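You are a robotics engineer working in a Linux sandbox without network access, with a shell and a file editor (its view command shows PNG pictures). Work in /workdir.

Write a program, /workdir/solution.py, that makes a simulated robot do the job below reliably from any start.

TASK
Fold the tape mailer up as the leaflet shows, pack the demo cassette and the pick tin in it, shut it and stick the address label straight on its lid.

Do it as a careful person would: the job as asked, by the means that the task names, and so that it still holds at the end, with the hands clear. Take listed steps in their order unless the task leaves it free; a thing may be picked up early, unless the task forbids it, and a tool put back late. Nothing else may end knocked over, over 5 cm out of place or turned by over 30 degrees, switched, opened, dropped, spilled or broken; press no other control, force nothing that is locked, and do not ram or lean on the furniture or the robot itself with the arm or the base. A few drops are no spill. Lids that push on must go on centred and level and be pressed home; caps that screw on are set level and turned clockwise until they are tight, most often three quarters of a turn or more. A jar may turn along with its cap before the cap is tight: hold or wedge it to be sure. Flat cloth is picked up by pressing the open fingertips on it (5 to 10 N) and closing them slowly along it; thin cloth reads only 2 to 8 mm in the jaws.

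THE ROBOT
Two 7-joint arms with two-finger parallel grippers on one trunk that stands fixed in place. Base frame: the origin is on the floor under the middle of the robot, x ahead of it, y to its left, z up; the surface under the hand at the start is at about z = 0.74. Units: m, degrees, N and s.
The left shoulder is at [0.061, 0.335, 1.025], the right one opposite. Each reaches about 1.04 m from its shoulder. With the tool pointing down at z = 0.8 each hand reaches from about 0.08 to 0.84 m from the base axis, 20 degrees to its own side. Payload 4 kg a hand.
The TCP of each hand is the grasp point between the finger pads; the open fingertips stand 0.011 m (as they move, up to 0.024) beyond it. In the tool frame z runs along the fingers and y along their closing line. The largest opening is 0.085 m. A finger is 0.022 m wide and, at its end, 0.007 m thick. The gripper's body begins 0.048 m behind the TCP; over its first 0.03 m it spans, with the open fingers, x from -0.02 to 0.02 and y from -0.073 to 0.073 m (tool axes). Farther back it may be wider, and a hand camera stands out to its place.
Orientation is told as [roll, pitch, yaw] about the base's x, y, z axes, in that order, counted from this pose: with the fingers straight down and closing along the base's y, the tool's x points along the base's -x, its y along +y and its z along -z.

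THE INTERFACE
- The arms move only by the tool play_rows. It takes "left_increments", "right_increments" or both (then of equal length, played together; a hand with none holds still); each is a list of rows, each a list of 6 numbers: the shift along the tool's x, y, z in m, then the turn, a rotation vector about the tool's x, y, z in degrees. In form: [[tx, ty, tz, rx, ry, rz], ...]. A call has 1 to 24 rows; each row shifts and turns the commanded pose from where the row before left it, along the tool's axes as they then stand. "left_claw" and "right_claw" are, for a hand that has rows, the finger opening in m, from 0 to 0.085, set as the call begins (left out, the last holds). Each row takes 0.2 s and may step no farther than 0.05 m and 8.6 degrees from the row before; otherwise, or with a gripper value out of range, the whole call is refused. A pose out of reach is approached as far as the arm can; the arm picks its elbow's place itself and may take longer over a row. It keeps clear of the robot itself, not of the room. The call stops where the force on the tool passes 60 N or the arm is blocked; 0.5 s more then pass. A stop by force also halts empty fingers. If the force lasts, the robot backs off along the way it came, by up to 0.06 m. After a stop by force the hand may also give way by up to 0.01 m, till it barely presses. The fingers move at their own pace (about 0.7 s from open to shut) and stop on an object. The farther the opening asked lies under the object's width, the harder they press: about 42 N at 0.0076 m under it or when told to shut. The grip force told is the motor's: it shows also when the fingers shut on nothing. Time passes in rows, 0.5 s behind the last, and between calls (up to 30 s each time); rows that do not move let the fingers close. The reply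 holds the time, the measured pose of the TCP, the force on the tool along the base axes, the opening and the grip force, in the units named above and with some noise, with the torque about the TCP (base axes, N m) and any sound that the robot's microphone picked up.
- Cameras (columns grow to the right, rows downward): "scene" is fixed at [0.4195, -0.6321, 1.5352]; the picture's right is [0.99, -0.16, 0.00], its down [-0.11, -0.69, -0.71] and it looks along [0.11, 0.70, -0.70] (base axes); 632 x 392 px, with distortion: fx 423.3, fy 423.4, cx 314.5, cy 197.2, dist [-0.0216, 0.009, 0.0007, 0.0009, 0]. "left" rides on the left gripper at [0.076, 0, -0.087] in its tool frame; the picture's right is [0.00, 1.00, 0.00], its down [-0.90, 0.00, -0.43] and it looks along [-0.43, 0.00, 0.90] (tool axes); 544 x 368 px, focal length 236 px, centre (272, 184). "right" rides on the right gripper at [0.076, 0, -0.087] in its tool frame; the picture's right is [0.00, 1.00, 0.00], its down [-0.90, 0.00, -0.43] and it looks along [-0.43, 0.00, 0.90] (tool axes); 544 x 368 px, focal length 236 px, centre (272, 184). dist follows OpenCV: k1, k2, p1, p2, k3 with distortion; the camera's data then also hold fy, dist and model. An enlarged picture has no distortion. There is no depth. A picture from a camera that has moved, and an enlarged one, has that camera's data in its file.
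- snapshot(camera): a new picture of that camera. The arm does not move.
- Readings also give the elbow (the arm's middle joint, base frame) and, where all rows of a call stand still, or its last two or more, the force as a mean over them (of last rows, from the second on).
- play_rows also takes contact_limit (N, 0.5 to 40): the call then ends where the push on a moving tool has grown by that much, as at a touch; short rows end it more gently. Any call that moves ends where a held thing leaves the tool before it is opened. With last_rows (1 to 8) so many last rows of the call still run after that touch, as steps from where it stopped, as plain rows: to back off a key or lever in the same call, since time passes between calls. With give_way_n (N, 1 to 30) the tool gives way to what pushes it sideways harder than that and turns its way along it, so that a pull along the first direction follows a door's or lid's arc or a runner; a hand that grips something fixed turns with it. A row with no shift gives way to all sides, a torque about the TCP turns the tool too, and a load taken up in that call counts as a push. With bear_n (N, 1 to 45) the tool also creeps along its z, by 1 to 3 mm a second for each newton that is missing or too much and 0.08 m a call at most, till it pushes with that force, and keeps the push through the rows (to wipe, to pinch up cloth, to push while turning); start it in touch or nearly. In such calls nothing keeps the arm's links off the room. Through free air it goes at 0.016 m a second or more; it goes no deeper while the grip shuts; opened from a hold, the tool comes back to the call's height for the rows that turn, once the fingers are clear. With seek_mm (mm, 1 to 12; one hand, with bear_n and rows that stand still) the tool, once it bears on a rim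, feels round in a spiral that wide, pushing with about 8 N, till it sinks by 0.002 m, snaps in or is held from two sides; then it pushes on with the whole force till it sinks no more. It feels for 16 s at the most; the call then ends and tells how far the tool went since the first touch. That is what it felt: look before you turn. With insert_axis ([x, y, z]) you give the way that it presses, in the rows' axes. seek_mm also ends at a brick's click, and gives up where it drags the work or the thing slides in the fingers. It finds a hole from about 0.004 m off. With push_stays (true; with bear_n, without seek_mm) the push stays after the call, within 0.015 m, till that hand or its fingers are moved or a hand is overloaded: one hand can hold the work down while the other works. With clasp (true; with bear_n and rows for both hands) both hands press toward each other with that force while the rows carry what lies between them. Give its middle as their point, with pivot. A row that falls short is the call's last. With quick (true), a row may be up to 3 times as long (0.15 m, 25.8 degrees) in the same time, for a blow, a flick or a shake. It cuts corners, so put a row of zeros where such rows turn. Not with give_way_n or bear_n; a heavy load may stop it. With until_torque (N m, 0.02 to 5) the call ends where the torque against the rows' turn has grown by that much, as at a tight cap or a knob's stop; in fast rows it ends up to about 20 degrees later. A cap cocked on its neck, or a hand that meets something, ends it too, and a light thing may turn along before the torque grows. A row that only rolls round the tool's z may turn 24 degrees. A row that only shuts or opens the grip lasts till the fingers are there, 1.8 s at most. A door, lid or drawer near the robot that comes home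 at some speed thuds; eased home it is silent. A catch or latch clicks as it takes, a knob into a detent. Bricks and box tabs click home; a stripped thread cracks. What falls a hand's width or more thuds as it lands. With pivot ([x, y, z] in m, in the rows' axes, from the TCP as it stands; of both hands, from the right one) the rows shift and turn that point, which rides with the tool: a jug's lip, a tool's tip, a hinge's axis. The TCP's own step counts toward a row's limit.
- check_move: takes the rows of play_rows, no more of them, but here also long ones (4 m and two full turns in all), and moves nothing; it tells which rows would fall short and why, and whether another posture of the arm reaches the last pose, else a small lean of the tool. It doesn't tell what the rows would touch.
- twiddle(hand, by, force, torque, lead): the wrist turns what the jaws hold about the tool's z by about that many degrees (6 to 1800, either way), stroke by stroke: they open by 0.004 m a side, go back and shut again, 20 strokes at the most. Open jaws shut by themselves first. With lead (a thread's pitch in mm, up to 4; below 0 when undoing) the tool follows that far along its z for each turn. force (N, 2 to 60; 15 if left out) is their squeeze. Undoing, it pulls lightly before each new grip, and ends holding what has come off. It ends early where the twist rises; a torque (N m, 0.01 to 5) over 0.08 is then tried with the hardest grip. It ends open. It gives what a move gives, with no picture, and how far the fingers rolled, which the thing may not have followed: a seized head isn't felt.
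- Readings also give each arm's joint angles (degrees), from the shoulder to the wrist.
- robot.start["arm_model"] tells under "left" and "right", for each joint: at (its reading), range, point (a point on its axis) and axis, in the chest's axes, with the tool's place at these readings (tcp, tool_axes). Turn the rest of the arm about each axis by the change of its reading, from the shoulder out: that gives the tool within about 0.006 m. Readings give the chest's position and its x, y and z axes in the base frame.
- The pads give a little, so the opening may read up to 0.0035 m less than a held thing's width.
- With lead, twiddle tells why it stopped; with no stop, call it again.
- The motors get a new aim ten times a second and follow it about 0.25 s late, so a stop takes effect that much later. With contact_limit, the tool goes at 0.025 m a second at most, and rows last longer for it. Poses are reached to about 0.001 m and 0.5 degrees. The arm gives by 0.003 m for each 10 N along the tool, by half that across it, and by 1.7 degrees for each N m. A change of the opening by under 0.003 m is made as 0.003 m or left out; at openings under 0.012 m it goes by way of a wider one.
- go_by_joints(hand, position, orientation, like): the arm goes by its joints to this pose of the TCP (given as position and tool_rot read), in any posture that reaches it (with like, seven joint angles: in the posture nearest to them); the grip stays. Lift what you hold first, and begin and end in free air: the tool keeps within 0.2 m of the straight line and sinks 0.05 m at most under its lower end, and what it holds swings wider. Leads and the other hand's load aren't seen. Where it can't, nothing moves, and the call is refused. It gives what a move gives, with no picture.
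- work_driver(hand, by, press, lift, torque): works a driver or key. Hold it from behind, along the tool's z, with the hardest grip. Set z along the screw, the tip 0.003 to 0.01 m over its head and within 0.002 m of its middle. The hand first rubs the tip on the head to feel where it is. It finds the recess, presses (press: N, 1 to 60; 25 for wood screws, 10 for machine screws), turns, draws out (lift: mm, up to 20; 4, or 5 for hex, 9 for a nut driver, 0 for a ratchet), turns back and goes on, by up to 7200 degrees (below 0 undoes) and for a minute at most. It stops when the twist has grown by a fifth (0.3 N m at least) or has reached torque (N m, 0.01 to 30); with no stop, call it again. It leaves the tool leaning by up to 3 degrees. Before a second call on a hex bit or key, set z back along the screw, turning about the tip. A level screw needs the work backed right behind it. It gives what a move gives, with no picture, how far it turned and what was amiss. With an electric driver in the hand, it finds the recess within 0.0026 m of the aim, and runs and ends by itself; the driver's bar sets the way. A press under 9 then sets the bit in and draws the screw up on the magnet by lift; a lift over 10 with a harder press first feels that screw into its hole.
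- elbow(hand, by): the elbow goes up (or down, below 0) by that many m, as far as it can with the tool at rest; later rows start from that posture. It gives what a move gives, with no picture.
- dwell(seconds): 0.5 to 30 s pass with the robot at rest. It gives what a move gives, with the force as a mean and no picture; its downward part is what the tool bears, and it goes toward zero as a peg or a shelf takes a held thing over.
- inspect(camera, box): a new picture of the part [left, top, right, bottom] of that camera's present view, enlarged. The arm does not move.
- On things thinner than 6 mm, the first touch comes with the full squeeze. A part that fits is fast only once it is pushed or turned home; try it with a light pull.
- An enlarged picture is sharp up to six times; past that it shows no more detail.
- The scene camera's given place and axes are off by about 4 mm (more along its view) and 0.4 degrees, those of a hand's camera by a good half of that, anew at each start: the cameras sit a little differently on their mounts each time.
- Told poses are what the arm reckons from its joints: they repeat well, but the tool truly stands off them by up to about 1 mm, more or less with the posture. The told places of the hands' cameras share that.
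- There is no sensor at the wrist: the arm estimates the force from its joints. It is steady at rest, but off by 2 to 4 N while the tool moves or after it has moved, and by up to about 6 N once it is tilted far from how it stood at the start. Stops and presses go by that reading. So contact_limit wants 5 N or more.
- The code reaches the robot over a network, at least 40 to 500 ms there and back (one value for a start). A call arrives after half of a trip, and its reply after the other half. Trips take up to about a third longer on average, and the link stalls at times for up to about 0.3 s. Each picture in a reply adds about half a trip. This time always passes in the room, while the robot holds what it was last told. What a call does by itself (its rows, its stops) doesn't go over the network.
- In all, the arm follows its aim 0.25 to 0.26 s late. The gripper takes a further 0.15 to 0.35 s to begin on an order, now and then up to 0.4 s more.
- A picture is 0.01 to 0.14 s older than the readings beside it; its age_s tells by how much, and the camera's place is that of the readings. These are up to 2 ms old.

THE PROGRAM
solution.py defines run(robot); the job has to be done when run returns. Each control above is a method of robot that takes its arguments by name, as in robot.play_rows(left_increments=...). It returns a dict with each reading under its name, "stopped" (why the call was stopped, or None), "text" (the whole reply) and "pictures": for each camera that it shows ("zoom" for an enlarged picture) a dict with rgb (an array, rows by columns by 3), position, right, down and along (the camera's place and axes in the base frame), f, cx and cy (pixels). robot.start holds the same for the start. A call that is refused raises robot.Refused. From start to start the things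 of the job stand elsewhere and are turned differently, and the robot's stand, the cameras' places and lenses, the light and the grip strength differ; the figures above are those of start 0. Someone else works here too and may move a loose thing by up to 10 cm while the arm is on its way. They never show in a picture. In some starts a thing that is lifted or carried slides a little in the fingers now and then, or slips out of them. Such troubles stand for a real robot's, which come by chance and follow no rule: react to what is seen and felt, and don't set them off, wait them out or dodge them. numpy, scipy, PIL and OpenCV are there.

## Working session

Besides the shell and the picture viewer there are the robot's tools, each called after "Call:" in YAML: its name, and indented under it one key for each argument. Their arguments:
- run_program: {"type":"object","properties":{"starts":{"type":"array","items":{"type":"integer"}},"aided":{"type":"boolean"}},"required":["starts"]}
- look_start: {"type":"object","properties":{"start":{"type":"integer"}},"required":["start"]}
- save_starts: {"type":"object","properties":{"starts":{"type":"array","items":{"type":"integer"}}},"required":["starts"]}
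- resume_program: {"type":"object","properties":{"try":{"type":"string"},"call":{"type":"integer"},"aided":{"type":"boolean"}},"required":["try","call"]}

Start 0 reads:
time_s: 0.0
left_position: [0.5658, 0.4894, 0.9782]
left_tool_rot: [0.0, 0.0, 0.0]
left_force: [0.0, 0.0, 0.0]
left_wrist_torque: [0.0, 0.0, 0.0]
left_finger_gap: 0.0853
left_finger_force: 0.0
left_joint angles: [6.4, 37.4, 44.6, 74.8, -25.9, 77.9, -142.6]
left_elbow: [0.3179, 0.308, 1.3562]
right_position: [0.4593, -0.0157, 0.9779]
right_tool_rot: [0.0, 0.0, 0.0]
right_force: [0.0, 0.0, 0.0]
right_wrist_torque: [0.0, 0.0, 0.0]
right_finger_gap: 0.0853
right_finger_force: 0.1
right_joint angles: [34.4, 30.3, -6.0, 78.6, 3.2, 71.3, 139.4]
right_elbow: [0.238, -0.215, 1.3878]
chest position: [-0.0001, 0.0, 1.0247]
chest axes: [[1.0, -0.0002, 0.0], [0.0002, 1.0, 0.0], [0.0, 0.0, 1.0]]
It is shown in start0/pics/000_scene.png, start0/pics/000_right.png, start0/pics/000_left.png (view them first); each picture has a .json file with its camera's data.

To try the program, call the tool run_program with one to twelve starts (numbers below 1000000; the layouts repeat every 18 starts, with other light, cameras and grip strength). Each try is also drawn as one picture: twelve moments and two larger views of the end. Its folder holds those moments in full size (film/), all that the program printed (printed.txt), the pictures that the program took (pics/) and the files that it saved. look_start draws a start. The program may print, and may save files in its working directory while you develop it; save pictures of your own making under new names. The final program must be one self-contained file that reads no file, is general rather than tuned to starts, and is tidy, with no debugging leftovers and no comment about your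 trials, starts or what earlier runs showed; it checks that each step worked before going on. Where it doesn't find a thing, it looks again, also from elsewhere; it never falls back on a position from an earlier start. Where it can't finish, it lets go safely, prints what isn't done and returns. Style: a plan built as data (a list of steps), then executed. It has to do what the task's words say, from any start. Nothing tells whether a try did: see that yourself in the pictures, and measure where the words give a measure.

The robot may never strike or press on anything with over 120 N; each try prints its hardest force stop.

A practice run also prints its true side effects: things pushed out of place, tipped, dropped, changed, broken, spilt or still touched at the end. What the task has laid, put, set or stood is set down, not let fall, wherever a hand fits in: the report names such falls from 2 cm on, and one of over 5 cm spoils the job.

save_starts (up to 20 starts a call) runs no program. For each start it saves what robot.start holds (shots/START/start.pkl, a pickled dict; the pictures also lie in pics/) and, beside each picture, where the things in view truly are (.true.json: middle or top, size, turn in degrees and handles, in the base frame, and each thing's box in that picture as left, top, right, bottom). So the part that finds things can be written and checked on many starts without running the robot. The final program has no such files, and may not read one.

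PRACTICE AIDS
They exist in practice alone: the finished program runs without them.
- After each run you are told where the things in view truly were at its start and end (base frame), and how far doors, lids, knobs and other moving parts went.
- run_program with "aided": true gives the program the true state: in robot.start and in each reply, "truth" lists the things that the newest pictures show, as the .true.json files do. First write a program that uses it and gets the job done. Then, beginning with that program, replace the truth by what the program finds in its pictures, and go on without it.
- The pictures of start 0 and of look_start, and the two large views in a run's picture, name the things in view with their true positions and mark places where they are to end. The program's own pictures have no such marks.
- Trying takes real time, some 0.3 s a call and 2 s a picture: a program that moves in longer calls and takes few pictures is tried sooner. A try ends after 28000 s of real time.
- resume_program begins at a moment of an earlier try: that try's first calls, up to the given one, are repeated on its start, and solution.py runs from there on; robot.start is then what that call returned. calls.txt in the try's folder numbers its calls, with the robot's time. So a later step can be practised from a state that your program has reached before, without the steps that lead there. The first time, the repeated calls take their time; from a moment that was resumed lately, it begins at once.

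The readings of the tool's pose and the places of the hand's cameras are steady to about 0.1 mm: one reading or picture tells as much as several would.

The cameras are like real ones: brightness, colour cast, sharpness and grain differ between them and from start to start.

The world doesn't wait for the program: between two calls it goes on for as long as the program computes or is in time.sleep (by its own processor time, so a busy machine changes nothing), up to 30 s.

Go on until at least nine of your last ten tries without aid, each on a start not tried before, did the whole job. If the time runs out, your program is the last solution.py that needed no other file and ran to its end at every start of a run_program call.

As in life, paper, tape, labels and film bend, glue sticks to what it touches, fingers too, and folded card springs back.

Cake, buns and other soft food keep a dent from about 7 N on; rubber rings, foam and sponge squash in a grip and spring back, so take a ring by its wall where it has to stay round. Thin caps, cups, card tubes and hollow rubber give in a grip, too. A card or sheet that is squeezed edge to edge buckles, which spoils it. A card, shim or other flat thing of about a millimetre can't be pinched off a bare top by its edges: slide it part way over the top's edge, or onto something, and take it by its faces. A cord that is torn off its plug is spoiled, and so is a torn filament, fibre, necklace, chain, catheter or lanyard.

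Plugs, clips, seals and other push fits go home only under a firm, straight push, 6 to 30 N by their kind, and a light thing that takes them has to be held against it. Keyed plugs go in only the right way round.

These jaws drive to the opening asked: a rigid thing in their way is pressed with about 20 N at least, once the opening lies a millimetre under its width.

```bash
cd /workdir; ls -laR . | head -50; cat start0/pics/*.json; nproc; free -g; python3 -V
```

```text
.:
total 16
drwxr-xr-x  4 agent agent 4096 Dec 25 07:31 .
drwxr-xr-x 22 root  root  4096 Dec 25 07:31 ..
drwxr-xr-x  2 agent agent 4096 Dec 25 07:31 pics
drwxr-xr-x  3 agent agent 4096 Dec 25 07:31 start0

./pics:
total 8
drwxr-xr-x 2 agent agent 4096 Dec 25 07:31 .
drwxr-xr-x 4 agent agent 4096 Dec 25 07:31 ..

./start0:
total 12
drwxr-xr-x 3 agent agent 4096 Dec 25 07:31 .
drwxr-xr-x 4 agent agent 4096 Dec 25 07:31 ..
drwxr-xr-x 2 agent agent 4096 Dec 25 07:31 pics

./start0/pics:
total 1016
drwxr-xr-x 2 agent agent   4096 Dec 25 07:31 .
drwxr-xr-x 3 agent agent   4096 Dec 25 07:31 ..
-rw-r--r-- 1 agent agent    194 Jan  1  1970 000_left.json
-rw-r--r-- 1 agent agent 321212 Jan  1  1970 000_left.png
-rw-r--r-- 1 agent agent    195 Jan  1  1970 000_right.json
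-rw-r--r-- 1 agent agent 305250 Jan  1  1970 000_right.png
-rw-r--r-- 1 agent agent    276 Jan  1  1970 000_scene.json
-rw-r--r-- 1 agent agent 388054 Jan  1  1970 000_scene.png
{"position": [0.4905, 0.489, 1.0658], "right": [-0.0003, 1.0, -0.0009], "down": [0.903, 0.0007, 0.4296], "along": [0.4296, -0.0008, -0.903], "f": 236.5, "cx": 272.0, "cy": 184.0, "age_s": 0.047}{"position": [0.3836, -0.0164, 1.065], "right": [0.0002, 1.0, -0.0011], "down": [0.9033, 0.0003, 0.4291], "along": [0.4291, -0.001, -0.9033], "f": 236.5, "cx": 272.0, "cy": 184.0, "age_s": 0.035}{"position": [0.4195, -0.6321, 1.5352], "right": [0.9878, -0.1556, 0.0], "down": [-0.1093, -0.6938, -0.7118], "along": [0.1108, 0.7032, -0.7023], "f": 423.3, "cx": 314.5, "cy": 197.2, "fy": 423.4, "dist": [-0.0216, 0.009, 0.0007, 0.0009, 0], "model": "radial", "age_s": 0.027}2
               total        used        free      shared  buff/cache   available
Mem:               3           0           3           0           0           3
Swap:              0           0           0
Python 3.13.15
```

View /workdir/start0/pics/000_scene.png

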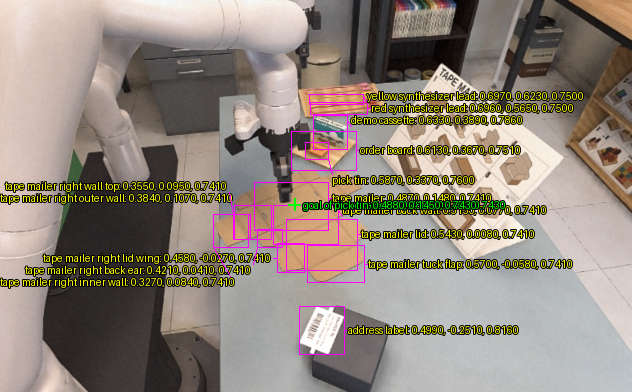

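View /workdir/start0/pics/000_right.png

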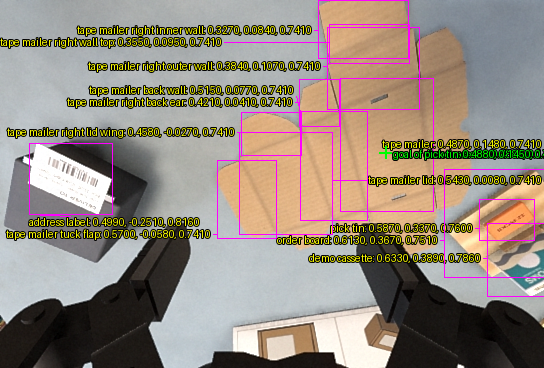

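View /workdir/start0/pics/000_left.png

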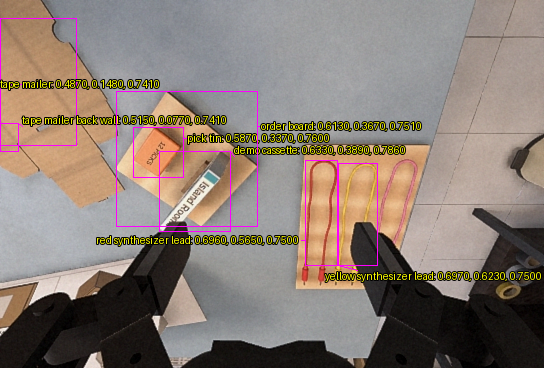

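Call:
save_starts:
  starts: [0,1,2,3,4,5,6,7,8,9,10,11,12,13,14,15,16,17]

```text
shots/0: start.pkl, pics/000_scene.true.json, pics/000_right.true.json, pics/000_left.true.json
shots/1: start.pkl, pics/000_scene.true.json, pics/000_right.true.json, pics/000_left.true.json
shots/2: start.pkl, pics/000_scene.true.json, pics/000_right.true.json, pics/000_left.true.json
shots/3: start.pkl, pics/000_scene.true.json, pics/000_right.true.json, pics/000_left.true.json
shots/4: start.pkl, pics/000_scene.true.json, pics/000_right.true.json, pics/000_left.true.json
shots/5: start.pkl, pics/000_scene.true.json, pics/000_right.true.json, pics/000_left.true.json
shots/6: start.pkl, pics/000_scene.true.json, pics/000_right.true.json, pics/000_left.true.json
shots/7: start.pkl, pics/000_scene.true.json, pics/000_right.true.json, pics/000_left.true.json
shots/8: start.pkl, pics/000_scene.true.json, pics/000_right.true.json, pics/000_left.true.json
shots/9: start.pkl, pics/000_scene.true.json, pics/000_right.true.json, pics/000_left.true.json
shots/10: start.pkl, pics/000_scene.true.json, pics/000_right.true.json, pics/000_left.true.json
shots/11: start.pkl, pics/000_scene.true.json, pics/000_right.true.json, pics/000_left.true.json
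shots/12: start.pkl, pics/000_scene.true.json, pics/000_right.true.json, pics/000_left.true.json
shots/13: start.pkl, pics/000_scene.true.json, pics/000_right.true.json, pics/000_left.true.json
shots/14: start.pkl, pics/000_scene.true.json, pics/000_right.true.json, pics/000_left.true.json
shots/15: start.pkl, pics/000_scene.true.json, pics/000_right.true.json, pics/000_left.true.json
shots/16: start.pkl, pics/000_scene.true.json, pics/000_right.true.json, pics/000_left.true.json
shots/17: start.pkl, pics/000_scene.true.json, pics/000_right.true.json, pics/000_left.true.json
```

```bash
cd /workdir; ls -R shots/0; cat shots/0/pics/000_scene.true.json; echo; python3 -c "
import pickle
s=pickle.load(open('shots/0/start.pkl','rb'))
for k,v in s.items():
    if k=='pictures':
        for c,p in v.items(): print(c,{a:(b.shape if hasattr(b,'shape') else b) for a,b in p.items()})
    else: print(k,repr(v))
"; pip list 2>/dev/null
```

```text
shots/0:
pics
start.pkl

shots/0/pics:
000_left.json
000_left.png
000_left.true.json
000_right.json
000_right.png
000_right.true.json
000_scene.json
000_scene.png
000_scene.true.json
{"time_s": 0.0, "things": [{"name": "tape mailer", "centre": [0.487, 0.148, 0.741], "size": [0.166, 0.098, 0.003], "yaw": -158.0, "tilt": 0, "foot_top_z": [0.74, 0.743], "box": [254, 182, 328, 230]}, {"name": "demo cassette", "centre": [0.633, 0.389, 0.786], "size": [0.109, 0.017, 0.07], "yaw": -42.0, "tilt": 0, "foot_top_z": [0.751, 0.821], "box": [313, 115, 347, 149]}, {"name": "tape mailer inside", "top": [0.488, 0.145, 0.743], "size": [0.122, 0.071], "yaw": -158.0}, {"name": "pick tin", "centre": [0.587, 0.337, 0.76], "size": [0.058, 0.04, 0.018], "yaw": -42.0, "tilt": 0, "foot_top_z": [0.751, 0.769], "box": [305, 142, 328, 159]}, {"name": "address label",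 "centre": [0.499, -0.251, 0.816], "size": [0.08, 0.056, 0.0], "yaw": -122.0, "tilt": 0, "foot_top_z": [0.815, 0.816], "box": [299, 306, 344, 354]}, {"name": "tape mailer right lid wing", "centre": [0.458, -0.027, 0.741], "handles": [[0.445, -0.043, 0.741]], "moves": "turns", "axis": [-0.38, 0.93, 0.0], "pivot": [0.476, -0.017, 0.741], "now": 0.0, "shut_open": [90.0, 0.0], "box": [277, 243, 304, 272]}, {"name": "tape mailer right back ear", "centre": [0.421, 0.041, 0.741], "handles": [[0.405, 0.038, 0.741]], "moves": "turns", "axis": [-0.38, 0.93, 0.0], "pivot": [0.442, 0.047, 0.741], "now": 0.0, "shut_open": [90.0, 0.0], "box": [257, 229, 282, 247]}, {"name": "tape mailer lid", "centre": [0.543, 0.008, 0.741], "moves": "turns", "axis": [-0.93, -0.38, 0.0], "pivot": [0.526, 0.052, 0.741], "now": -0.0, "shut_open": [90.0, 0.0], "box": [286, 219, 357, 270]}, {"name": "tape mailer back wall", "centre": [0.515, 0.077, 0.741], "moves": "turns", "axis": [-0.93, -0.38, 0.0], "pivot": [0.505, 0.103, 0.741], "now": -0.0, "shut_open": [90.0, 0.0], "box": [273, 205, 338, 244]}, {"name": "tape mailer tuck flap", "centre": [0.57, -0.058, 0.741], "handles": [[0.576, -0.073, 0.741]], "moves": "turns", "axis": [-0.93, -0.38, 0.0], "pivot": [0.561, -0.036, 0.741], "now": -0.0, "shut_open": [90.0, 0.0], "box": [307, 245, 364, 282]}, {"name": "order board", "centre": [0.613, 0.367, 0.751], "size": [0.14, 0.15, 0.023], "yaw": -42.0, "tilt": 0, "foot_top_z": [0.74, 0.763], "box": [291, 131, 356, 170]}, {"name": "red synthesizer lead", "centre": [0.696, 0.565, 0.75], "corners": [[0.794, 0.55, 0.753], [0.794, 0.58, 0.753], [0.608, 0.576, 0.75], [0.607, 0.552, 0.75]], "top_z": 0.753, "box": [310, 102, 367, 114]}, {"name": "tape mailer right outer wall", "centre": [0.384, 0.107, 0.741], "moves":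 "turns", "axis": [-0.38, 0.93, 0.0], "pivot": [0.409, 0.117, 0.741], "now": -0.0, "shut_open": [90.0, 0.0], "box": [234, 205, 271, 239]}, {"name": "tape mailer right wall top", "centre": [0.355, 0.095, 0.741], "moves": "turns", "axis": [-0.38, 0.93, 0.0], "pivot": [0.358, 0.096, 0.741], "now": -0.0, "shut_open": [90.0, 0.0], "box": [233, 214, 250, 239]}, {"name": "tape mailer right inner wall", "centre": [0.327, 0.084, 0.741], "handles": [[0.309, 0.077, 0.741]], "moves": "turns", "axis": [-0.38, 0.93, 0.0], "pivot": [0.352, 0.094, 0.741], "now": -0.0, "shut_open": [90.0, 0.0], "box": [213, 214, 248, 247]}, {"name": "yellow synthesizer lead", "centre": [0.697, 0.623, 0.75], "corners": [[0.794, 0.608, 0.753], [0.794, 0.638, 0.753], [0.613, 0.637, 0.75], [0.614, 0.611, 0.75]], "top_z": 0.753, "box": [309, 94, 363, 104]}]}
stopped None
text 'time_s: 0.0\nleft_position: [0.5658, 0.4894, 0.9782]\nleft_tool_rot: [0.0, 0.0, 0.0]\nleft_force: [0.0, 0.0, 0.0]\nleft_wrist_torque: [0.0, 0.0, 0.0]\nleft_finger_gap: 0.0853\nleft_finger_force: 0.0\nleft_joint angles: [6.4, 37.4, 44.6, 74.8, -25.9, 77.9, -142.6]\nleft_elbow: [0.3179, 0.308, 1.3562]\nright_position: [0.4593, -0.0157, 0.9779]\nright_tool_rot: [0.0, 0.0, 0.0]\nright_force: [0.0, 0.0, 0.0]\nright_wrist_torque: [0.0, 0.0, 0.0]\nright_finger_gap: 0.0853\nright_finger_force: 0.1\nright_joint angles: [34.4, 30.3, -6.0, 78.6, 3.2, 71.3, 139.4]\nright_elbow: [0.238, -0.215, 1.3878]\nchest position: [-0.0001, 0.0, 1.0247]\nchest axes: [[1.0, -0.0002, 0.0], [0.0002, 1.0, 0.0], [0.0, 0.0, 1.0]]'
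time_s 0.0
left_position [0.5658, 0.4894, 0.9782]
left_tool_rot [0.0, 0.0, 0.0]
left_force [0.0, 0.0, 0.0]
left_wrist_torque [0.0, 0.0, 0.0]
left_finger_gap 0.0853
left_finger_force 0.0
left_joint angles [6.4, 37.4, 44.6, 74.8, -25.9, 77.9, -142.6]
left_elbow [0.3179, 0.308, 1.3562]
right_position [0.4593, -0.0157, 0.9779]
right_tool_rot [0.0, 0.0, 0.0]
right_force [0.0, 0.0, 0.0]
right_wrist_torque [0.0, 0.0, 0.0]
right_finger_gap 0.0853
right_finger_force 0.1
right_joint angles [34.4, 30.3, -6.0, 78.6, 3.2, 71.3, 139.4]
right_elbow [0.238, -0.215, 1.3878]
chest position [-0.0001, 0.0, 1.0247]
chest axes [[1.0, -0.0002, 0.0], [0.0002, 1.0, 0.0], [0.0, 0.0, 1.0]]
scene {'position': (3,), 'right': (3,), 'down': (3,), 'along': (3,), 'f': 423.3, 'cx': 314.5, 'cy': 197.2, 'fy': 423.4, 'dist': (5,), 'model': 'radial', 'age_s': 0.027, 'rgb': (392, 632, 3)}
right {'position': (3,), 'right': (3,), 'down': (3,), 'along': (3,), 'f': 236.5, 'cx': 272.0, 'cy': 184.0, 'age_s': 0.035, 'rgb': (368, 544, 3)}
left {'position': (3,), 'right': (3,), 'down': (3,), 'along': (3,), 'f': 236.5, 'cx': 272.0, 'cy': 184.0, 'age_s': 0.047, 'rgb': (368, 544, 3)}
arm_model {'left': {'at': [6.45, 37.4, 44.57, 74.81, -25.85, 77.89, -142.64], 'range': [[-175.0, 175.0], [-126.0, 126.0], [-175.0, 175.0], [2.0, 145.0], [-175.0, 175.0], [-117.0, 117.0], [-175.0, 175.0]], 'point': [[0.06, 0.33, -0.1284], [0.0606, 0.3353, 0.0], [0.1883, 0.3273, 0.1671], [0.3183, 0.3081, 0.3315], [0.4833, 0.4269, 0.2852], [0.5657, 0.4897, 0.263], [0.5658, 0.4895, 0.0955]], 'axis': [[0.0, 0.0, -1.0], [0.1123, 0.9937, 0.0], [0.6036, -0.0682, 0.7944], [-0.4739, 0.7705, 0.4263], [0.7769, 0.5937, -0.2094], [-0.6072, 0.7945, -0.0002], [0.0004, 0.0001, -1.0]], 'slides': [False, False, False, False, False, False, False], 'tcp': [0.5659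, 0.4895, -0.0465], 'tool_axes': [[-1.0, -0.0006, -0.0004], [-0.0006, 1.0, 0.0001], [0.0004, 0.0001, -1.0]]}, 'right': {'at': [34.41, 30.33, -6.02, 78.6, 3.2, 71.26, 139.36], 'range': [[-175.0, 175.0], [-126.0, 126.0], [-175.0, 175.0], [2.0, 145.0], [-175.0, 175.0], [-117.0, 117.0], [-175.0, 175.0]], 'point': [[0.06, -0.33, -0.1284], [0.063, -0.3344, 0.0], [0.1543, -0.2797, 0.1816], [0.2379, -0.2147, 0.3635], [0.3836, -0.0813, 0.2968], [0.4596, -0.0158, 0.2627], [0.4594, -0.0157, 0.0953]], 'axis': [[0.0, 0.0, 1.0], [-0.5651, 0.825, 0.0], [-0.4166, -0.2854, -0.8631], [-0.6367, 0.7693, 0.053], [-0.7185, -0.6167, 0.3216], [-0.6513, 0.7588, 0.0002], [0.0004, 0.0002, 1.0]], 'slides': [False, False, False, False, False, False, False], 'tcp': [0.4593, -0.0157, -0.0468], 'tool_axes': [[-1.0, 0.0, 0.0004], [0.0, 1.0, -0.0002], [-0.0004, -0.0002, -1.0]]}}
```

```bash
cd /workdir; python3 -c "
import json,pickle
for i in range(18):
    th={}
    for c in ['scene','left','right']:
        for t in json.load(open(f'shots/{i}/pics/000_{c}.true.json'))['things']:
            th[t['name']]=t
    s=pickle.load(open(f'shots/{i}/start.pkl','rb'))
    print(i,s['left_position'],s['right_position'],s['chest position'],s['pictures']['scene']['position'])
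    for n,t in th.items():
        if 'moves' not in t: print('   ',n,t.get('centre',t.get('top')),t.get('size'),t.get('yaw'))
    print('   ',[n[12:] for n,t in th.items() if 'moves' in t])
"
python3 -c "
import pickle,numpy as np
from PIL import Image
ims=[pickle.load(open(f'shots/{i}/start.pkl','rb'))['pictures']['scene']['rgb'] for i in range(18)]
for k in range(2):
    Image.fromarray(np.vstack([np.hstack(ims[9*k+3*r:9*k+3*r+3]) for r in range(3)])).save(f'/tmp/m{k}.png')
"; python3 -c "import cv2,scipy,numpy;print(cv2.__version__,scipy.__version__,numpy.__version__)"; python3 -c "import matplotlib"
```

```text
0 [0.5658, 0.4894, 0.9782] [0.4593, -0.0157, 0.9779] [-0.0001, 0.0, 1.0247] [ 0.4195 -0.6321  1.5352]
    tape mailer [0.487, 0.148, 0.741] [0.166, 0.098, 0.003] -158.0
    demo cassette [0.633, 0.389, 0.786] [0.109, 0.017, 0.07] -42.0
    tape mailer inside [0.488, 0.145, 0.743] [0.122, 0.071] -158.0
    pick tin [0.587, 0.337, 0.76] [0.058, 0.04, 0.018] -42.0
    address label [0.499, -0.251, 0.816] [0.08, 0.056, 0.0] -122.0
    order board [0.613, 0.367, 0.751] [0.14, 0.15, 0.023] -42.0
    red synthesizer lead [0.696, 0.565, 0.75] None None
    yellow synthesizer lead [0.697, 0.623, 0.75] None None
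    ['right lid wing', 'right back ear', 'lid', 'back wall', 'tuck flap', 'right outer wall', 'right wall top', 'right inner wall']
1 [0.4882, 0.2387, 1.0654] [0.4867, -0.2416, 0.984] [-0.0001, -0.0, 1.0249] [2.3090e-01 1.7000e-03 1.7726e+00]
    tape mailer [0.566, -0.045, 0.741] [0.166, 0.098, 0.003] 131.0
    demo cassette [0.509, 0.263, 0.786] [0.109, 0.017, 0.07] 40.0
    tape mailer inside [0.563, -0.048, 0.743] [0.122, 0.071] 131.0
    pick tin [0.554, 0.209, 0.76] [0.058, 0.04, 0.018] 40.0
    address label [0.529, -0.319, 0.816] [0.08, 0.056, 0.0] -116.0
    label feeder [0.579, -0.343, 0.777] [0.12, 0.118, 0.075] -116.0
    order board [0.528, 0.24, 0.751] [0.14, 0.15, 0.023] 40.0
    ['left lid wing', 'tuck flap', 'lid', 'left back ear', 'back wall', 'left outer wall', 'right lid wing', 'left wall top', 'left inner wall']
2 [0.4471, 0.5047, 1.0487] [0.3771, 0.0059, 1.0425] [0.0, 0.0, 1.025] [0.3181 0.2717 1.8254]
    tape mailer [0.471, 0.202, 0.742] [0.166, 0.098, 0.003] -119.0
    demo cassette [0.554, 0.484, 0.786] [0.109, 0.017, 0.07] -57.0
    tape mailer inside [0.475, 0.2, 0.743] [0.122, 0.071] -119.0
    pick tin [0.496, 0.445, 0.76] [0.058, 0.04, 0.018] -57.0
    address label [0.497, -0.214, 0.816] [0.08, 0.056, 0.0] -98.0
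    order board [0.529, 0.467, 0.752] [0.14, 0.15, 0.023] -57.0
    ['right inner wall', 'right wall top', 'right outer wall', 'right back ear', 'right front ear', 'left front ear', 'right lid wing', 'left inner wall', 'left wall top', 'back wall']
3 [0.4268, 0.1721, 1.0607] [0.5111, -0.1847, 1.0302] [-0.0, 0.0002, 1.0247] [ 0.192  -0.0639  1.792 ]
    tape mailer [0.459, -0.061, 0.741] [0.166, 0.098, 0.003] -2.0
    demo cassette [0.539, 0.252, 0.786] [0.109, 0.017, 0.07] 178.0
    tape mailer inside [0.459, -0.057, 0.743] [0.122, 0.071] -2.0
    pick tin [0.541, 0.322, 0.76] [0.058, 0.04, 0.018] 178.0
    address label [0.496, -0.426, 0.816] [0.08, 0.056, 0.0] -84.0
    label feeder [0.551, -0.42, 0.777] [0.12, 0.118, 0.075] -84.0
    order board [0.54, 0.282, 0.751] [0.14, 0.15, 0.023] 178.0
    ['right front ear', 'front wall', 'right outer wall', 'tuck flap', 'right wall top', 'lid', 'left front ear', 'left lid wing', 'right inner wall']
4 [0.4965, 0.2202, 1.0627] [0.4769, -0.2608, 1.0721] [-0.0002, 0.0, 1.0247] [ 0.2189 -0.002   1.7928]
    tape mailer [0.48, -0.055, 0.741] [0.166, 0.098, 0.003] -170.0
    demo cassette [0.425, 0.204, 0.786] [0.109, 0.017, 0.07] 134.0
    tape mailer inside [0.481, -0.059, 0.743] [0.122, 0.071] -170.0
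    pick tin [0.476, 0.252, 0.76] [0.058, 0.04, 0.018] 134.0
    address label [0.495, -0.438, 0.816] [0.08, 0.056, 0.0] -86.0
    order board [0.447, 0.224, 0.751] [0.14, 0.15, 0.023] 134.0
    label feeder [0.549, -0.434, 0.777] [0.12, 0.118, 0.075] -86.0
    ['tuck flap', 'lid', 'right lid wing', 'back wall', 'left lid wing', 'right back ear', 'left front ear', 'front wall', 'left back ear']
5 [0.4622, 0.4237, 1.0536] [0.3762, 0.0122, 1.0864] [-0.0, -0.0, 1.0247] [0.2087 0.1354 1.7817]
    tape mailer [0.489, 0.198, 0.741] [0.166, 0.098, 0.003] -128.0
    demo cassette [0.524, 0.427, 0.786] [0.109, 0.017, 0.07] -116.0
    tape mailer inside [0.492, 0.196, 0.743] [0.122, 0.071] -128.0
    pick tin [0.461, 0.457, 0.76] [0.058, 0.04, 0.018] -116.0
    address label [0.522, -0.27, 0.816] [0.08, 0.056, 0.0] -59.0
    order board [0.497, 0.44, 0.751] [0.14, 0.15, 0.023] -116.0
    ['left front ear', 'right inner wall', 'left inner wall', 'left wall top', 'right wall top', 'left outer wall', 'front wall', 'right outer wall', 'right back ear', 'right front ear']
6 [0.4706, 0.2717, 1.023] [0.5287, -0.125, 1.0041] [-0.0, -0.0001, 1.0247] [ 0.3402 -0.0585  1.7794]
    tape mailer [0.624, 0.094, 0.742] [0.166, 0.098, 0.003] -90.0
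    demo cassette [0.581, 0.36, 0.786] [0.109, 0.017, 0.07] -95.0
    tape mailer inside [0.628, 0.094, 0.743] [0.122, 0.071] -90.0
    pick tin [0.512, 0.366, 0.76] [0.058, 0.04, 0.018] -95.0
    address label [0.582, -0.218, 0.816] [0.08, 0.056, 0.0] -81.0
    label feeder [0.636, -0.209, 0.777] [0.12, 0.118, 0.075] -81.0
    order board [0.552, 0.363, 0.752] [0.14, 0.15, 0.023] -95.0
    ['right inner wall', 'right front ear', 'right wall top', 'right outer wall', 'left front ear', 'left inner wall', 'left wall top', 'left outer wall', 'right back ear']
7 [0.4917, 0.454, 1.0783] [0.3757, -0.0223, 1.0375] [-0.0001, 0.0, 1.0247] [ 0.3489 -0.0114  1.8016]
    tape mailer [0.492, 0.166, 0.742] [0.166, 0.098, 0.003] -120.0
    demo cassette [0.459, 0.407, 0.786] [0.109, 0.017, 0.07] 100.0
    tape mailer inside [0.495, 0.164, 0.743] [0.122, 0.071] -120.0
    pick tin [0.528, 0.419, 0.76] [0.058, 0.04, 0.018] 100.0
    address label [0.499, -0.192, 0.816] [0.08, 0.056, 0.0] -114.0
    order board [0.488, 0.412, 0.752] [0.14, 0.15, 0.023] 100.0
    label feeder [0.549, -0.215, 0.777] [0.12, 0.118, 0.075] -114.0
    ['right inner wall', 'right wall top', 'right outer wall', 'right front ear', 'right back ear', 'right lid wing', 'left front ear', 'left inner wall', 'front wall']
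8 [0.3896, 0.6702, 1.0196] [0.4274, -0.169, 1.0672] [-0.0001, -0.0001, 1.0247] [0.3482 0.3304 1.9089]
    tape mailer [0.634, -0.029, 0.741] [0.166, 0.098, 0.003] -89.0
    demo cassette [0.735, 0.334, 0.786] [0.109, 0.017, 0.07] 46.0
    tape mailer inside [0.638, -0.029, 0.743] [0.122, 0.071] -89.0
    pick tin [0.785, 0.284, 0.76] [0.058, 0.04, 0.018] 46.0
    address label [0.589, -0.359, 0.816] [0.08, 0.056, 0.0] -82.0
    label feeder [0.644, -0.351, 0.777] [0.12, 0.118, 0.075] -82.0
    ['right front ear', 'front wall', 'right wall top', 'right outer wall', 'right inner wall', 'left front ear', 'right back ear']
9 [0.5404, 0.3177, 0.9936] [0.4518, -0.0863, 1.0653] [0.0, -0.0002, 1.0248] [0.2346 0.0702 1.8213]
    tape mailer [0.494, 0.085, 0.741] [0.166, 0.098, 0.003] 153.0
    demo cassette [0.575, 0.369, 0.786] [0.109, 0.017, 0.07] 9.0
    tape mailer inside [0.492, 0.082, 0.743] [0.122, 0.071] 153.0
    pick tin [0.587, 0.3, 0.76] [0.058, 0.04, 0.018] 9.0
    address label [0.46, -0.27, 0.816] [0.08, 0.056, 0.0] -75.0
    order board [0.58, 0.339, 0.751] [0.14, 0.15, 0.023] 9.0
    label feeder [0.513, -0.256, 0.777] [0.12, 0.118, 0.075] -75.0
    ['right front ear', 'front wall', 'lid', 'left lid wing', 'tuck flap', 'left front ear', 'back wall', 'right outer wall', 'left back ear']
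10 [0.4552, 0.4169, 1.0867] [0.3758, -0.0188, 0.9927] [0.0001, -0.0001, 1.0247] [ 0.7188 -0.6713  1.4805]
    tape mailer [0.61, 0.083, 0.741] [0.166, 0.098, 0.003] -29.0
    demo cassette [0.588, 0.497, 0.786] [0.109, 0.017, 0.07] 75.0
    tape mailer inside [0.612, 0.087, 0.743] [0.122, 0.071] -29.0
    pick tin [0.655, 0.478, 0.76] [0.058, 0.04, 0.018] 75.0
    address label [0.63, -0.231, 0.816] [0.08, 0.056, 0.0] -75.0
    order board [0.617, 0.489, 0.751] [0.14, 0.15, 0.023] 75.0
    ['left front ear', 'front wall', 'left wall top', 'left inner wall', 'left outer wall', 'left back ear', 'right front ear', 'back wall', 'left lid wing', 'right outer wall']
11 [0.4633, 0.2842, 1.0515] [0.4527, -0.081, 1.0753] [-0.0002, -0.0, 1.0249] [ 0.3804 -0.0563  1.8216]
    tape mailer [0.574, 0.072, 0.741] [0.166, 0.098, 0.003] -59.0
    demo cassette [0.581, 0.373, 0.786] [0.109, 0.017, 0.07] -129.0
    tape mailer inside [0.577, 0.075, 0.743] [0.122, 0.071] -59.0
    pick tin [0.526, 0.417, 0.76] [0.058, 0.04, 0.018] -129.0
    address label [0.559, -0.276, 0.816] [0.08, 0.056, 0.0] -74.0
    order board [0.557, 0.392, 0.751] [0.14, 0.15, 0.023] -129.0
    label feeder [0.612, -0.26, 0.777] [0.12, 0.118, 0.075] -74.0
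    ['left inner wall', 'left wall top', 'left outer wall', 'left back ear', 'left front ear', 'right front ear', 'front wall', 'left lid wing', 'right outer wall']
12 [0.4735, 0.2672, 1.0324] [0.5066, -0.1959, 1.025] [0.0002, -0.0002, 1.0248] [ 0.3377 -0.0044  1.7914]
    tape mailer [0.462, 0.031, 0.741] [0.166, 0.098, 0.003] -149.0
    demo cassette [0.48, 0.243, 0.786] [0.109, 0.017, 0.07] 166.0
    tape mailer inside [0.464, 0.027, 0.743] [0.122, 0.071] -149.0
    pick tin [0.496, 0.311, 0.76] [0.058, 0.04, 0.018] 166.0
    address label [0.378, -0.294, 0.816] [0.08, 0.056, 0.0] -87.0
    label feeder [0.433, -0.291, 0.777] [0.12, 0.118, 0.075] -87.0
    order board [0.487, 0.273, 0.751] [0.14, 0.15, 0.023] 166.0
    ['right lid wing', 'tuck flap', 'lid', 'left front ear', 'right back ear', 'back wall', 'left lid wing', 'front wall', 'left wall top']
13 [0.5254, 0.3419, 1.0137] [0.5038, -0.204, 1.0154] [-0.0001, -0.0002, 1.0247] [0.3146 0.0217 1.7784]
    tape mailer [0.628, -0.043, 0.741] [0.166, 0.098, 0.003] -22.0
    demo cassette [0.564, 0.286, 0.786] [0.109, 0.017, 0.07] -143.0
    tape mailer inside [0.629, -0.039, 0.743] [0.122, 0.071] -22.0
    pick tin [0.522, 0.341, 0.76] [0.058, 0.04, 0.018] -143.0
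    address label [0.56, -0.225, 0.816] [0.08, 0.056, 0.0] -106.0
    label feeder [0.613, -0.241, 0.777] [0.12, 0.118, 0.075] -106.0
    order board [0.546, 0.309, 0.751] [0.14, 0.15, 0.023] -143.0
    ['left front ear', 'front wall', 'right front ear', 'left outer wall', 'left wall top', 'left lid wing', 'left inner wall', 'tuck flap', 'right outer wall']
14 [0.4677, 0.2765, 1.082] [0.5221, -0.151, 1.0145] [0.0001, 0.0001, 1.0246] [-0.251   0.3791  1.8254]
    tape mailer [0.546, -0.026, 0.741] [0.166, 0.098, 0.003] -103.0
    demo cassette [0.598, 0.282, 0.786] [0.109, 0.017, 0.07] -115.0
    tape mailer inside [0.549, -0.027, 0.743] [0.122, 0.071] -103.0
    pick tin [0.535, 0.311, 0.76] [0.058, 0.04, 0.018] -115.0
    address label [0.517, -0.324, 0.816] [0.08, 0.056, 0.0] -104.0
    label feeder [0.571, -0.337, 0.777] [0.12, 0.118, 0.075] -104.0
    order board [0.571, 0.294, 0.751] [0.14, 0.15, 0.023] -115.0
    ['right wall top', 'right outer wall', 'right inner wall', 'right back ear', 'right front ear', 'back wall', 'right lid wing', 'front wall', 'lid']
15 [0.4976, 0.2189, 0.987] [0.5248, -0.139, 1.0016] [0.0, -0.0001, 1.0248] [0.1785 0.0971 1.7779]
    tape mailer [0.524, 0.007, 0.741] [0.166, 0.098, 0.003] -16.0
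    demo cassette [0.5, 0.369, 0.786] [0.109, 0.017, 0.07] 5.0
    tape mailer inside [0.525, 0.011, 0.743] [0.122, 0.071] -16.0
    pick tin [0.505, 0.299, 0.76] [0.058, 0.04, 0.018] 5.0
    address label [0.479, -0.347, 0.816] [0.08, 0.056, 0.0] -90.0
    order board [0.502, 0.339, 0.751] [0.14, 0.15, 0.023] 5.0
    ['left lid wing', 'tuck flap', 'lid', 'front wall', 'left back ear', 'right front ear', 'back wall', 'right outer wall', 'left front ear', 'right lid wing']
16 [0.4964, 0.3488, 1.026] [0.3768, -0.0141, 1.0823] [-0.0003, -0.0001, 1.0248] [ 0.2063 -0.0196  2.133 ]
    tape mailer [0.485, 0.114, 0.741] [0.166, 0.098, 0.003] -74.0
    demo cassette [0.481, 0.403, 0.786] [0.109, 0.017, 0.07] -78.0
    tape mailer inside [0.488, 0.115, 0.743] [0.122, 0.071] -74.0
    pick tin [0.413, 0.388, 0.76] [0.058, 0.04, 0.018] -78.0
    address label [0.495, -0.24, 0.816] [0.08, 0.056, 0.0] -123.0
    order board [0.452, 0.396, 0.751] [0.14, 0.15, 0.023] -78.0
    ['left inner wall', 'left wall top', 'left back ear', 'left outer wall', 'left lid wing', 'left front ear', 'right front ear', 'front wall', 'back wall', 'right outer wall']
17 [0.5299, 0.3504, 0.9872] [0.439, -0.1357, 1.0804] [-0.0001, -0.0001, 1.0248] [0.4186 0.0378 1.8483]
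    tape mailer [0.556, 0.011, 0.741] [0.166, 0.098, 0.003] 23.0
    demo cassette [0.615, 0.411, 0.786] [0.109, 0.017, 0.07] -90.0
    tape mailer inside [0.555, 0.014, 0.743] [0.122, 0.071] 23.0
    pick tin [0.545, 0.41, 0.76] [0.058, 0.04, 0.018] -90.0
    address label [0.57, -0.276, 0.816] [0.08, 0.056, 0.0] -115.0
    order board [0.585, 0.41, 0.751] [0.14, 0.15, 0.023] -90.0
    ['tuck flap', 'right lid wing', 'lid', 'left front ear', 'right back ear', 'left inner wall', 'left wall top', 'left outer wall', 'left lid wing', 'back wall']
4.12.0 1.16.1 2.3.5Traceback (most recent call last):
  File "<string>", line 1, in <module>
    import matplotlib
ModuleNotFoundError: No module named 'matplotlib'
```

View /tmp/m0.png

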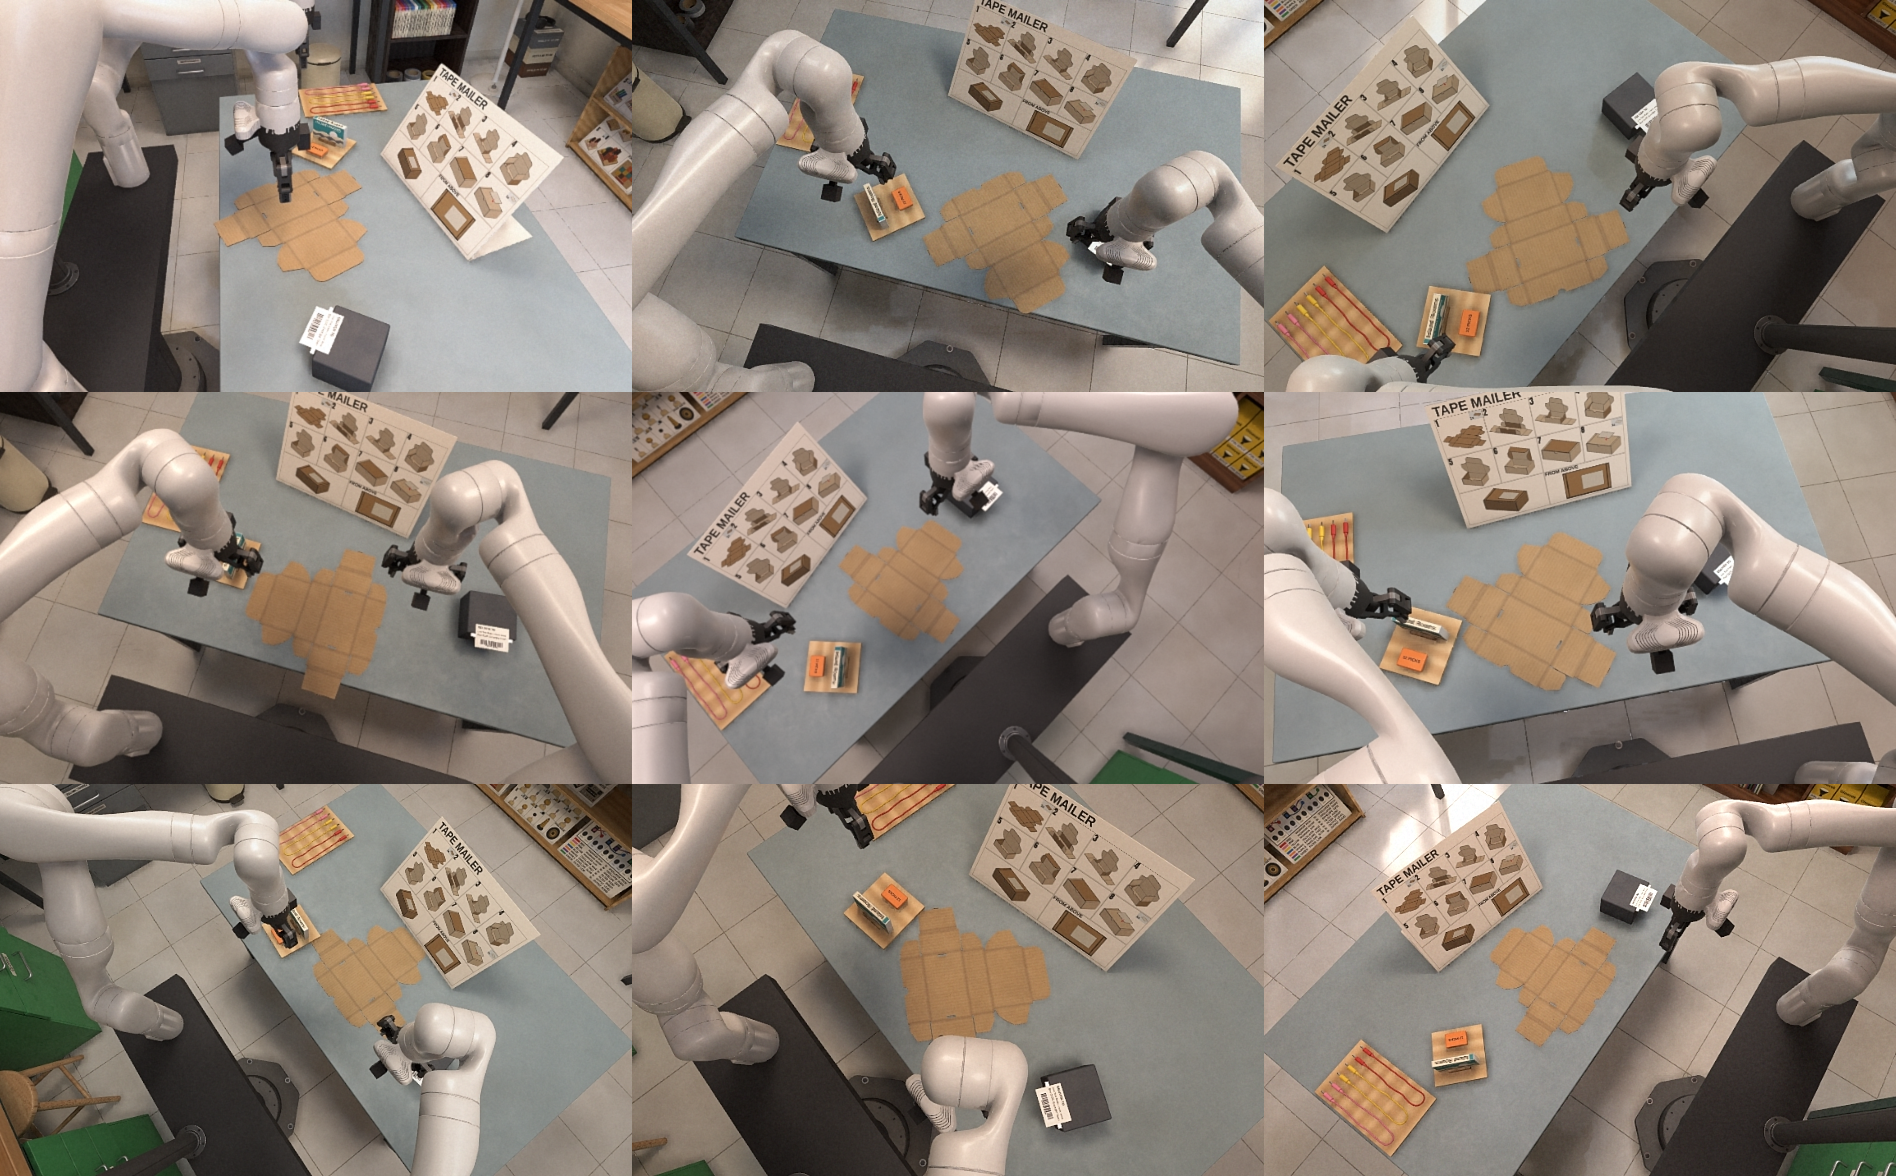

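View /tmp/m1.png

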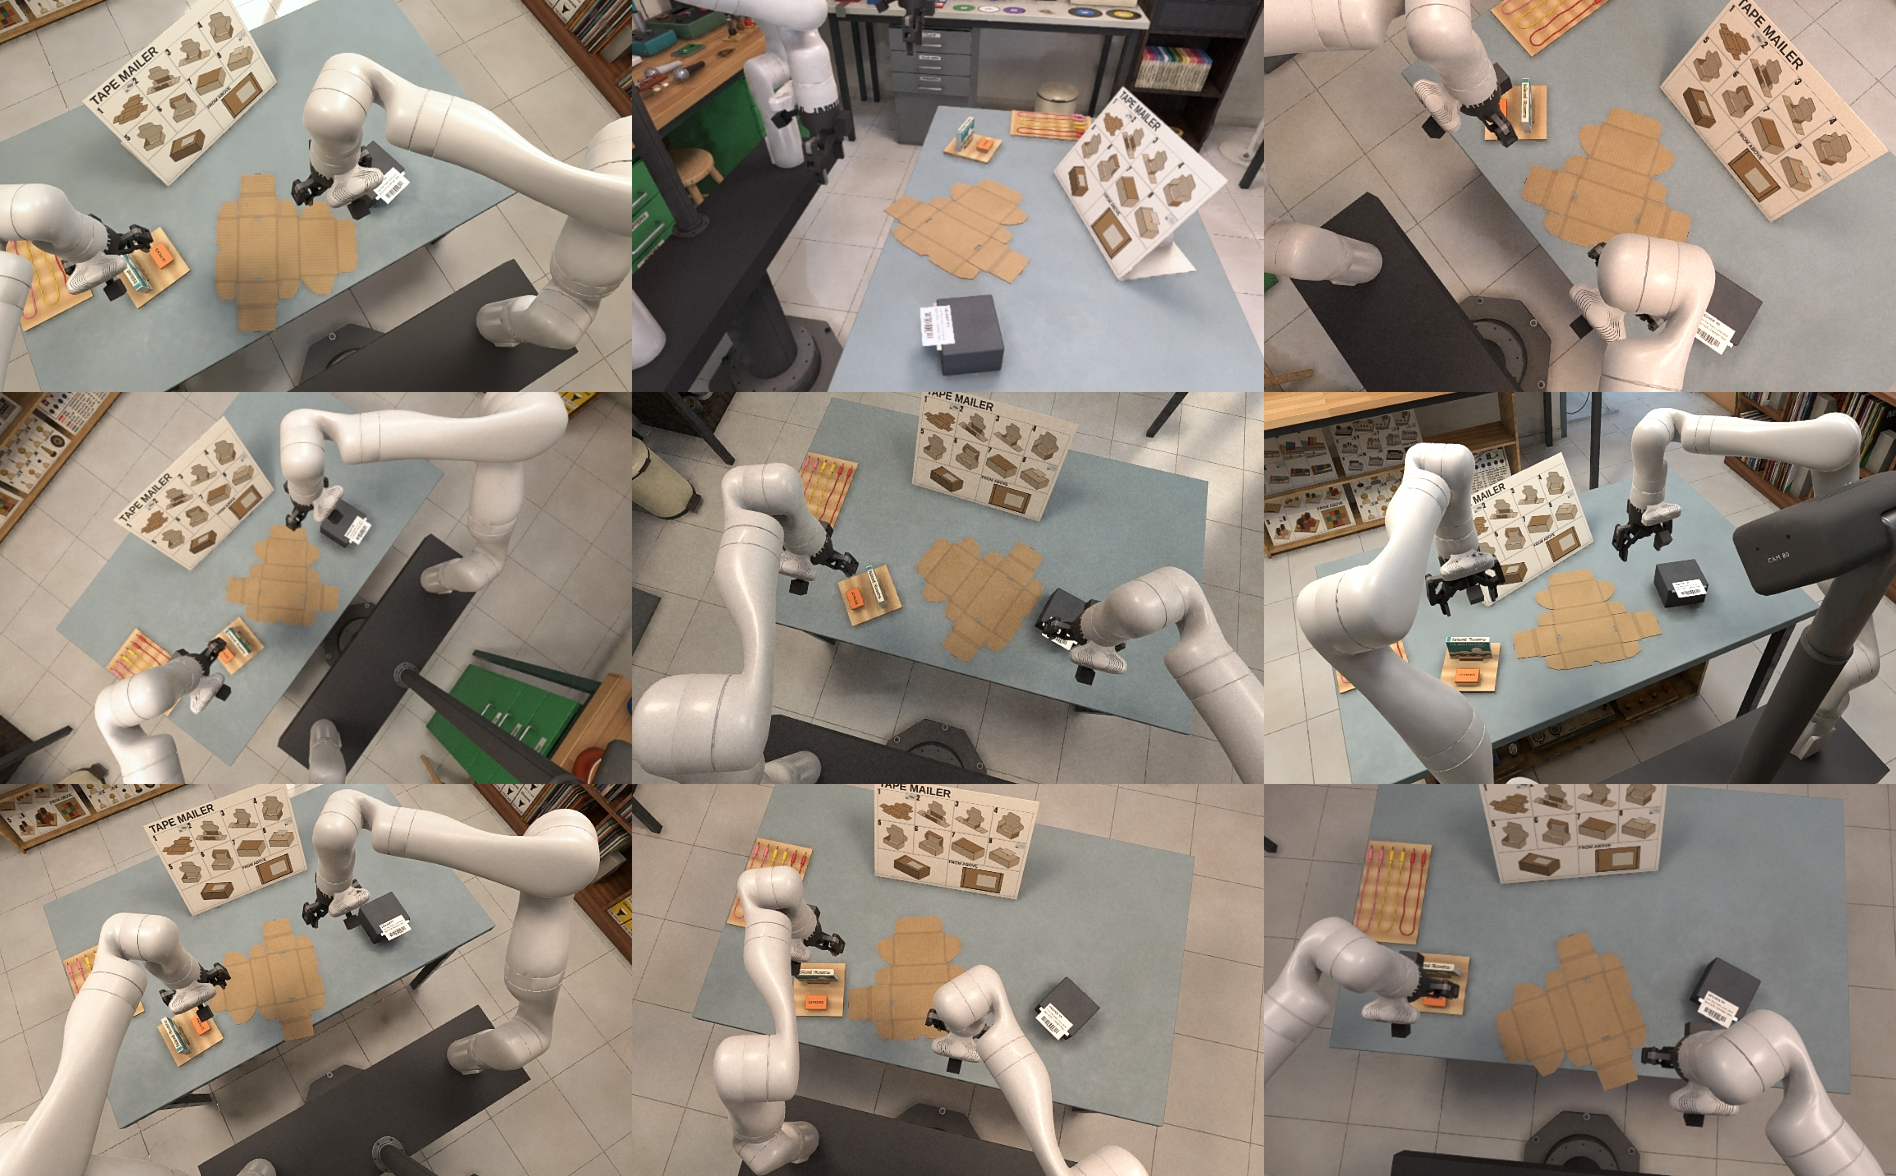

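```bash
cd /workdir; cat > solution.py <<'E'
import numpy as np
from PIL import Image
def run(robot):
    def z(cam,box,name):
        r=robot.inspect(camera=cam,box=box)
        p=r['pictures']['zoom']
        print(name,p['rgb'].shape,{k:v for k,v in p.items() if k!='rgb'})
        Image.fromarray(p['rgb']).save(name+'.png')
        return r
    r=z('scene',[140,0,330,135],'leaf')
    print(r.keys()); print(r['text'])
    z('scene',[145,20,235,85],'leaf1')
    z('scene',[215,5,305,70],'leaf2')
    z('scene',[160,60,250,125],'leaf3')
    z('scene',[225,45,315,110],'leaf4')
    z('scene',[215,135,365,260],'blank')
    z('scene',[345,100,430,165],'feeder')
    for t in robot.start.get('truth',[]): print(t)
E
```

```text
(no output)
```

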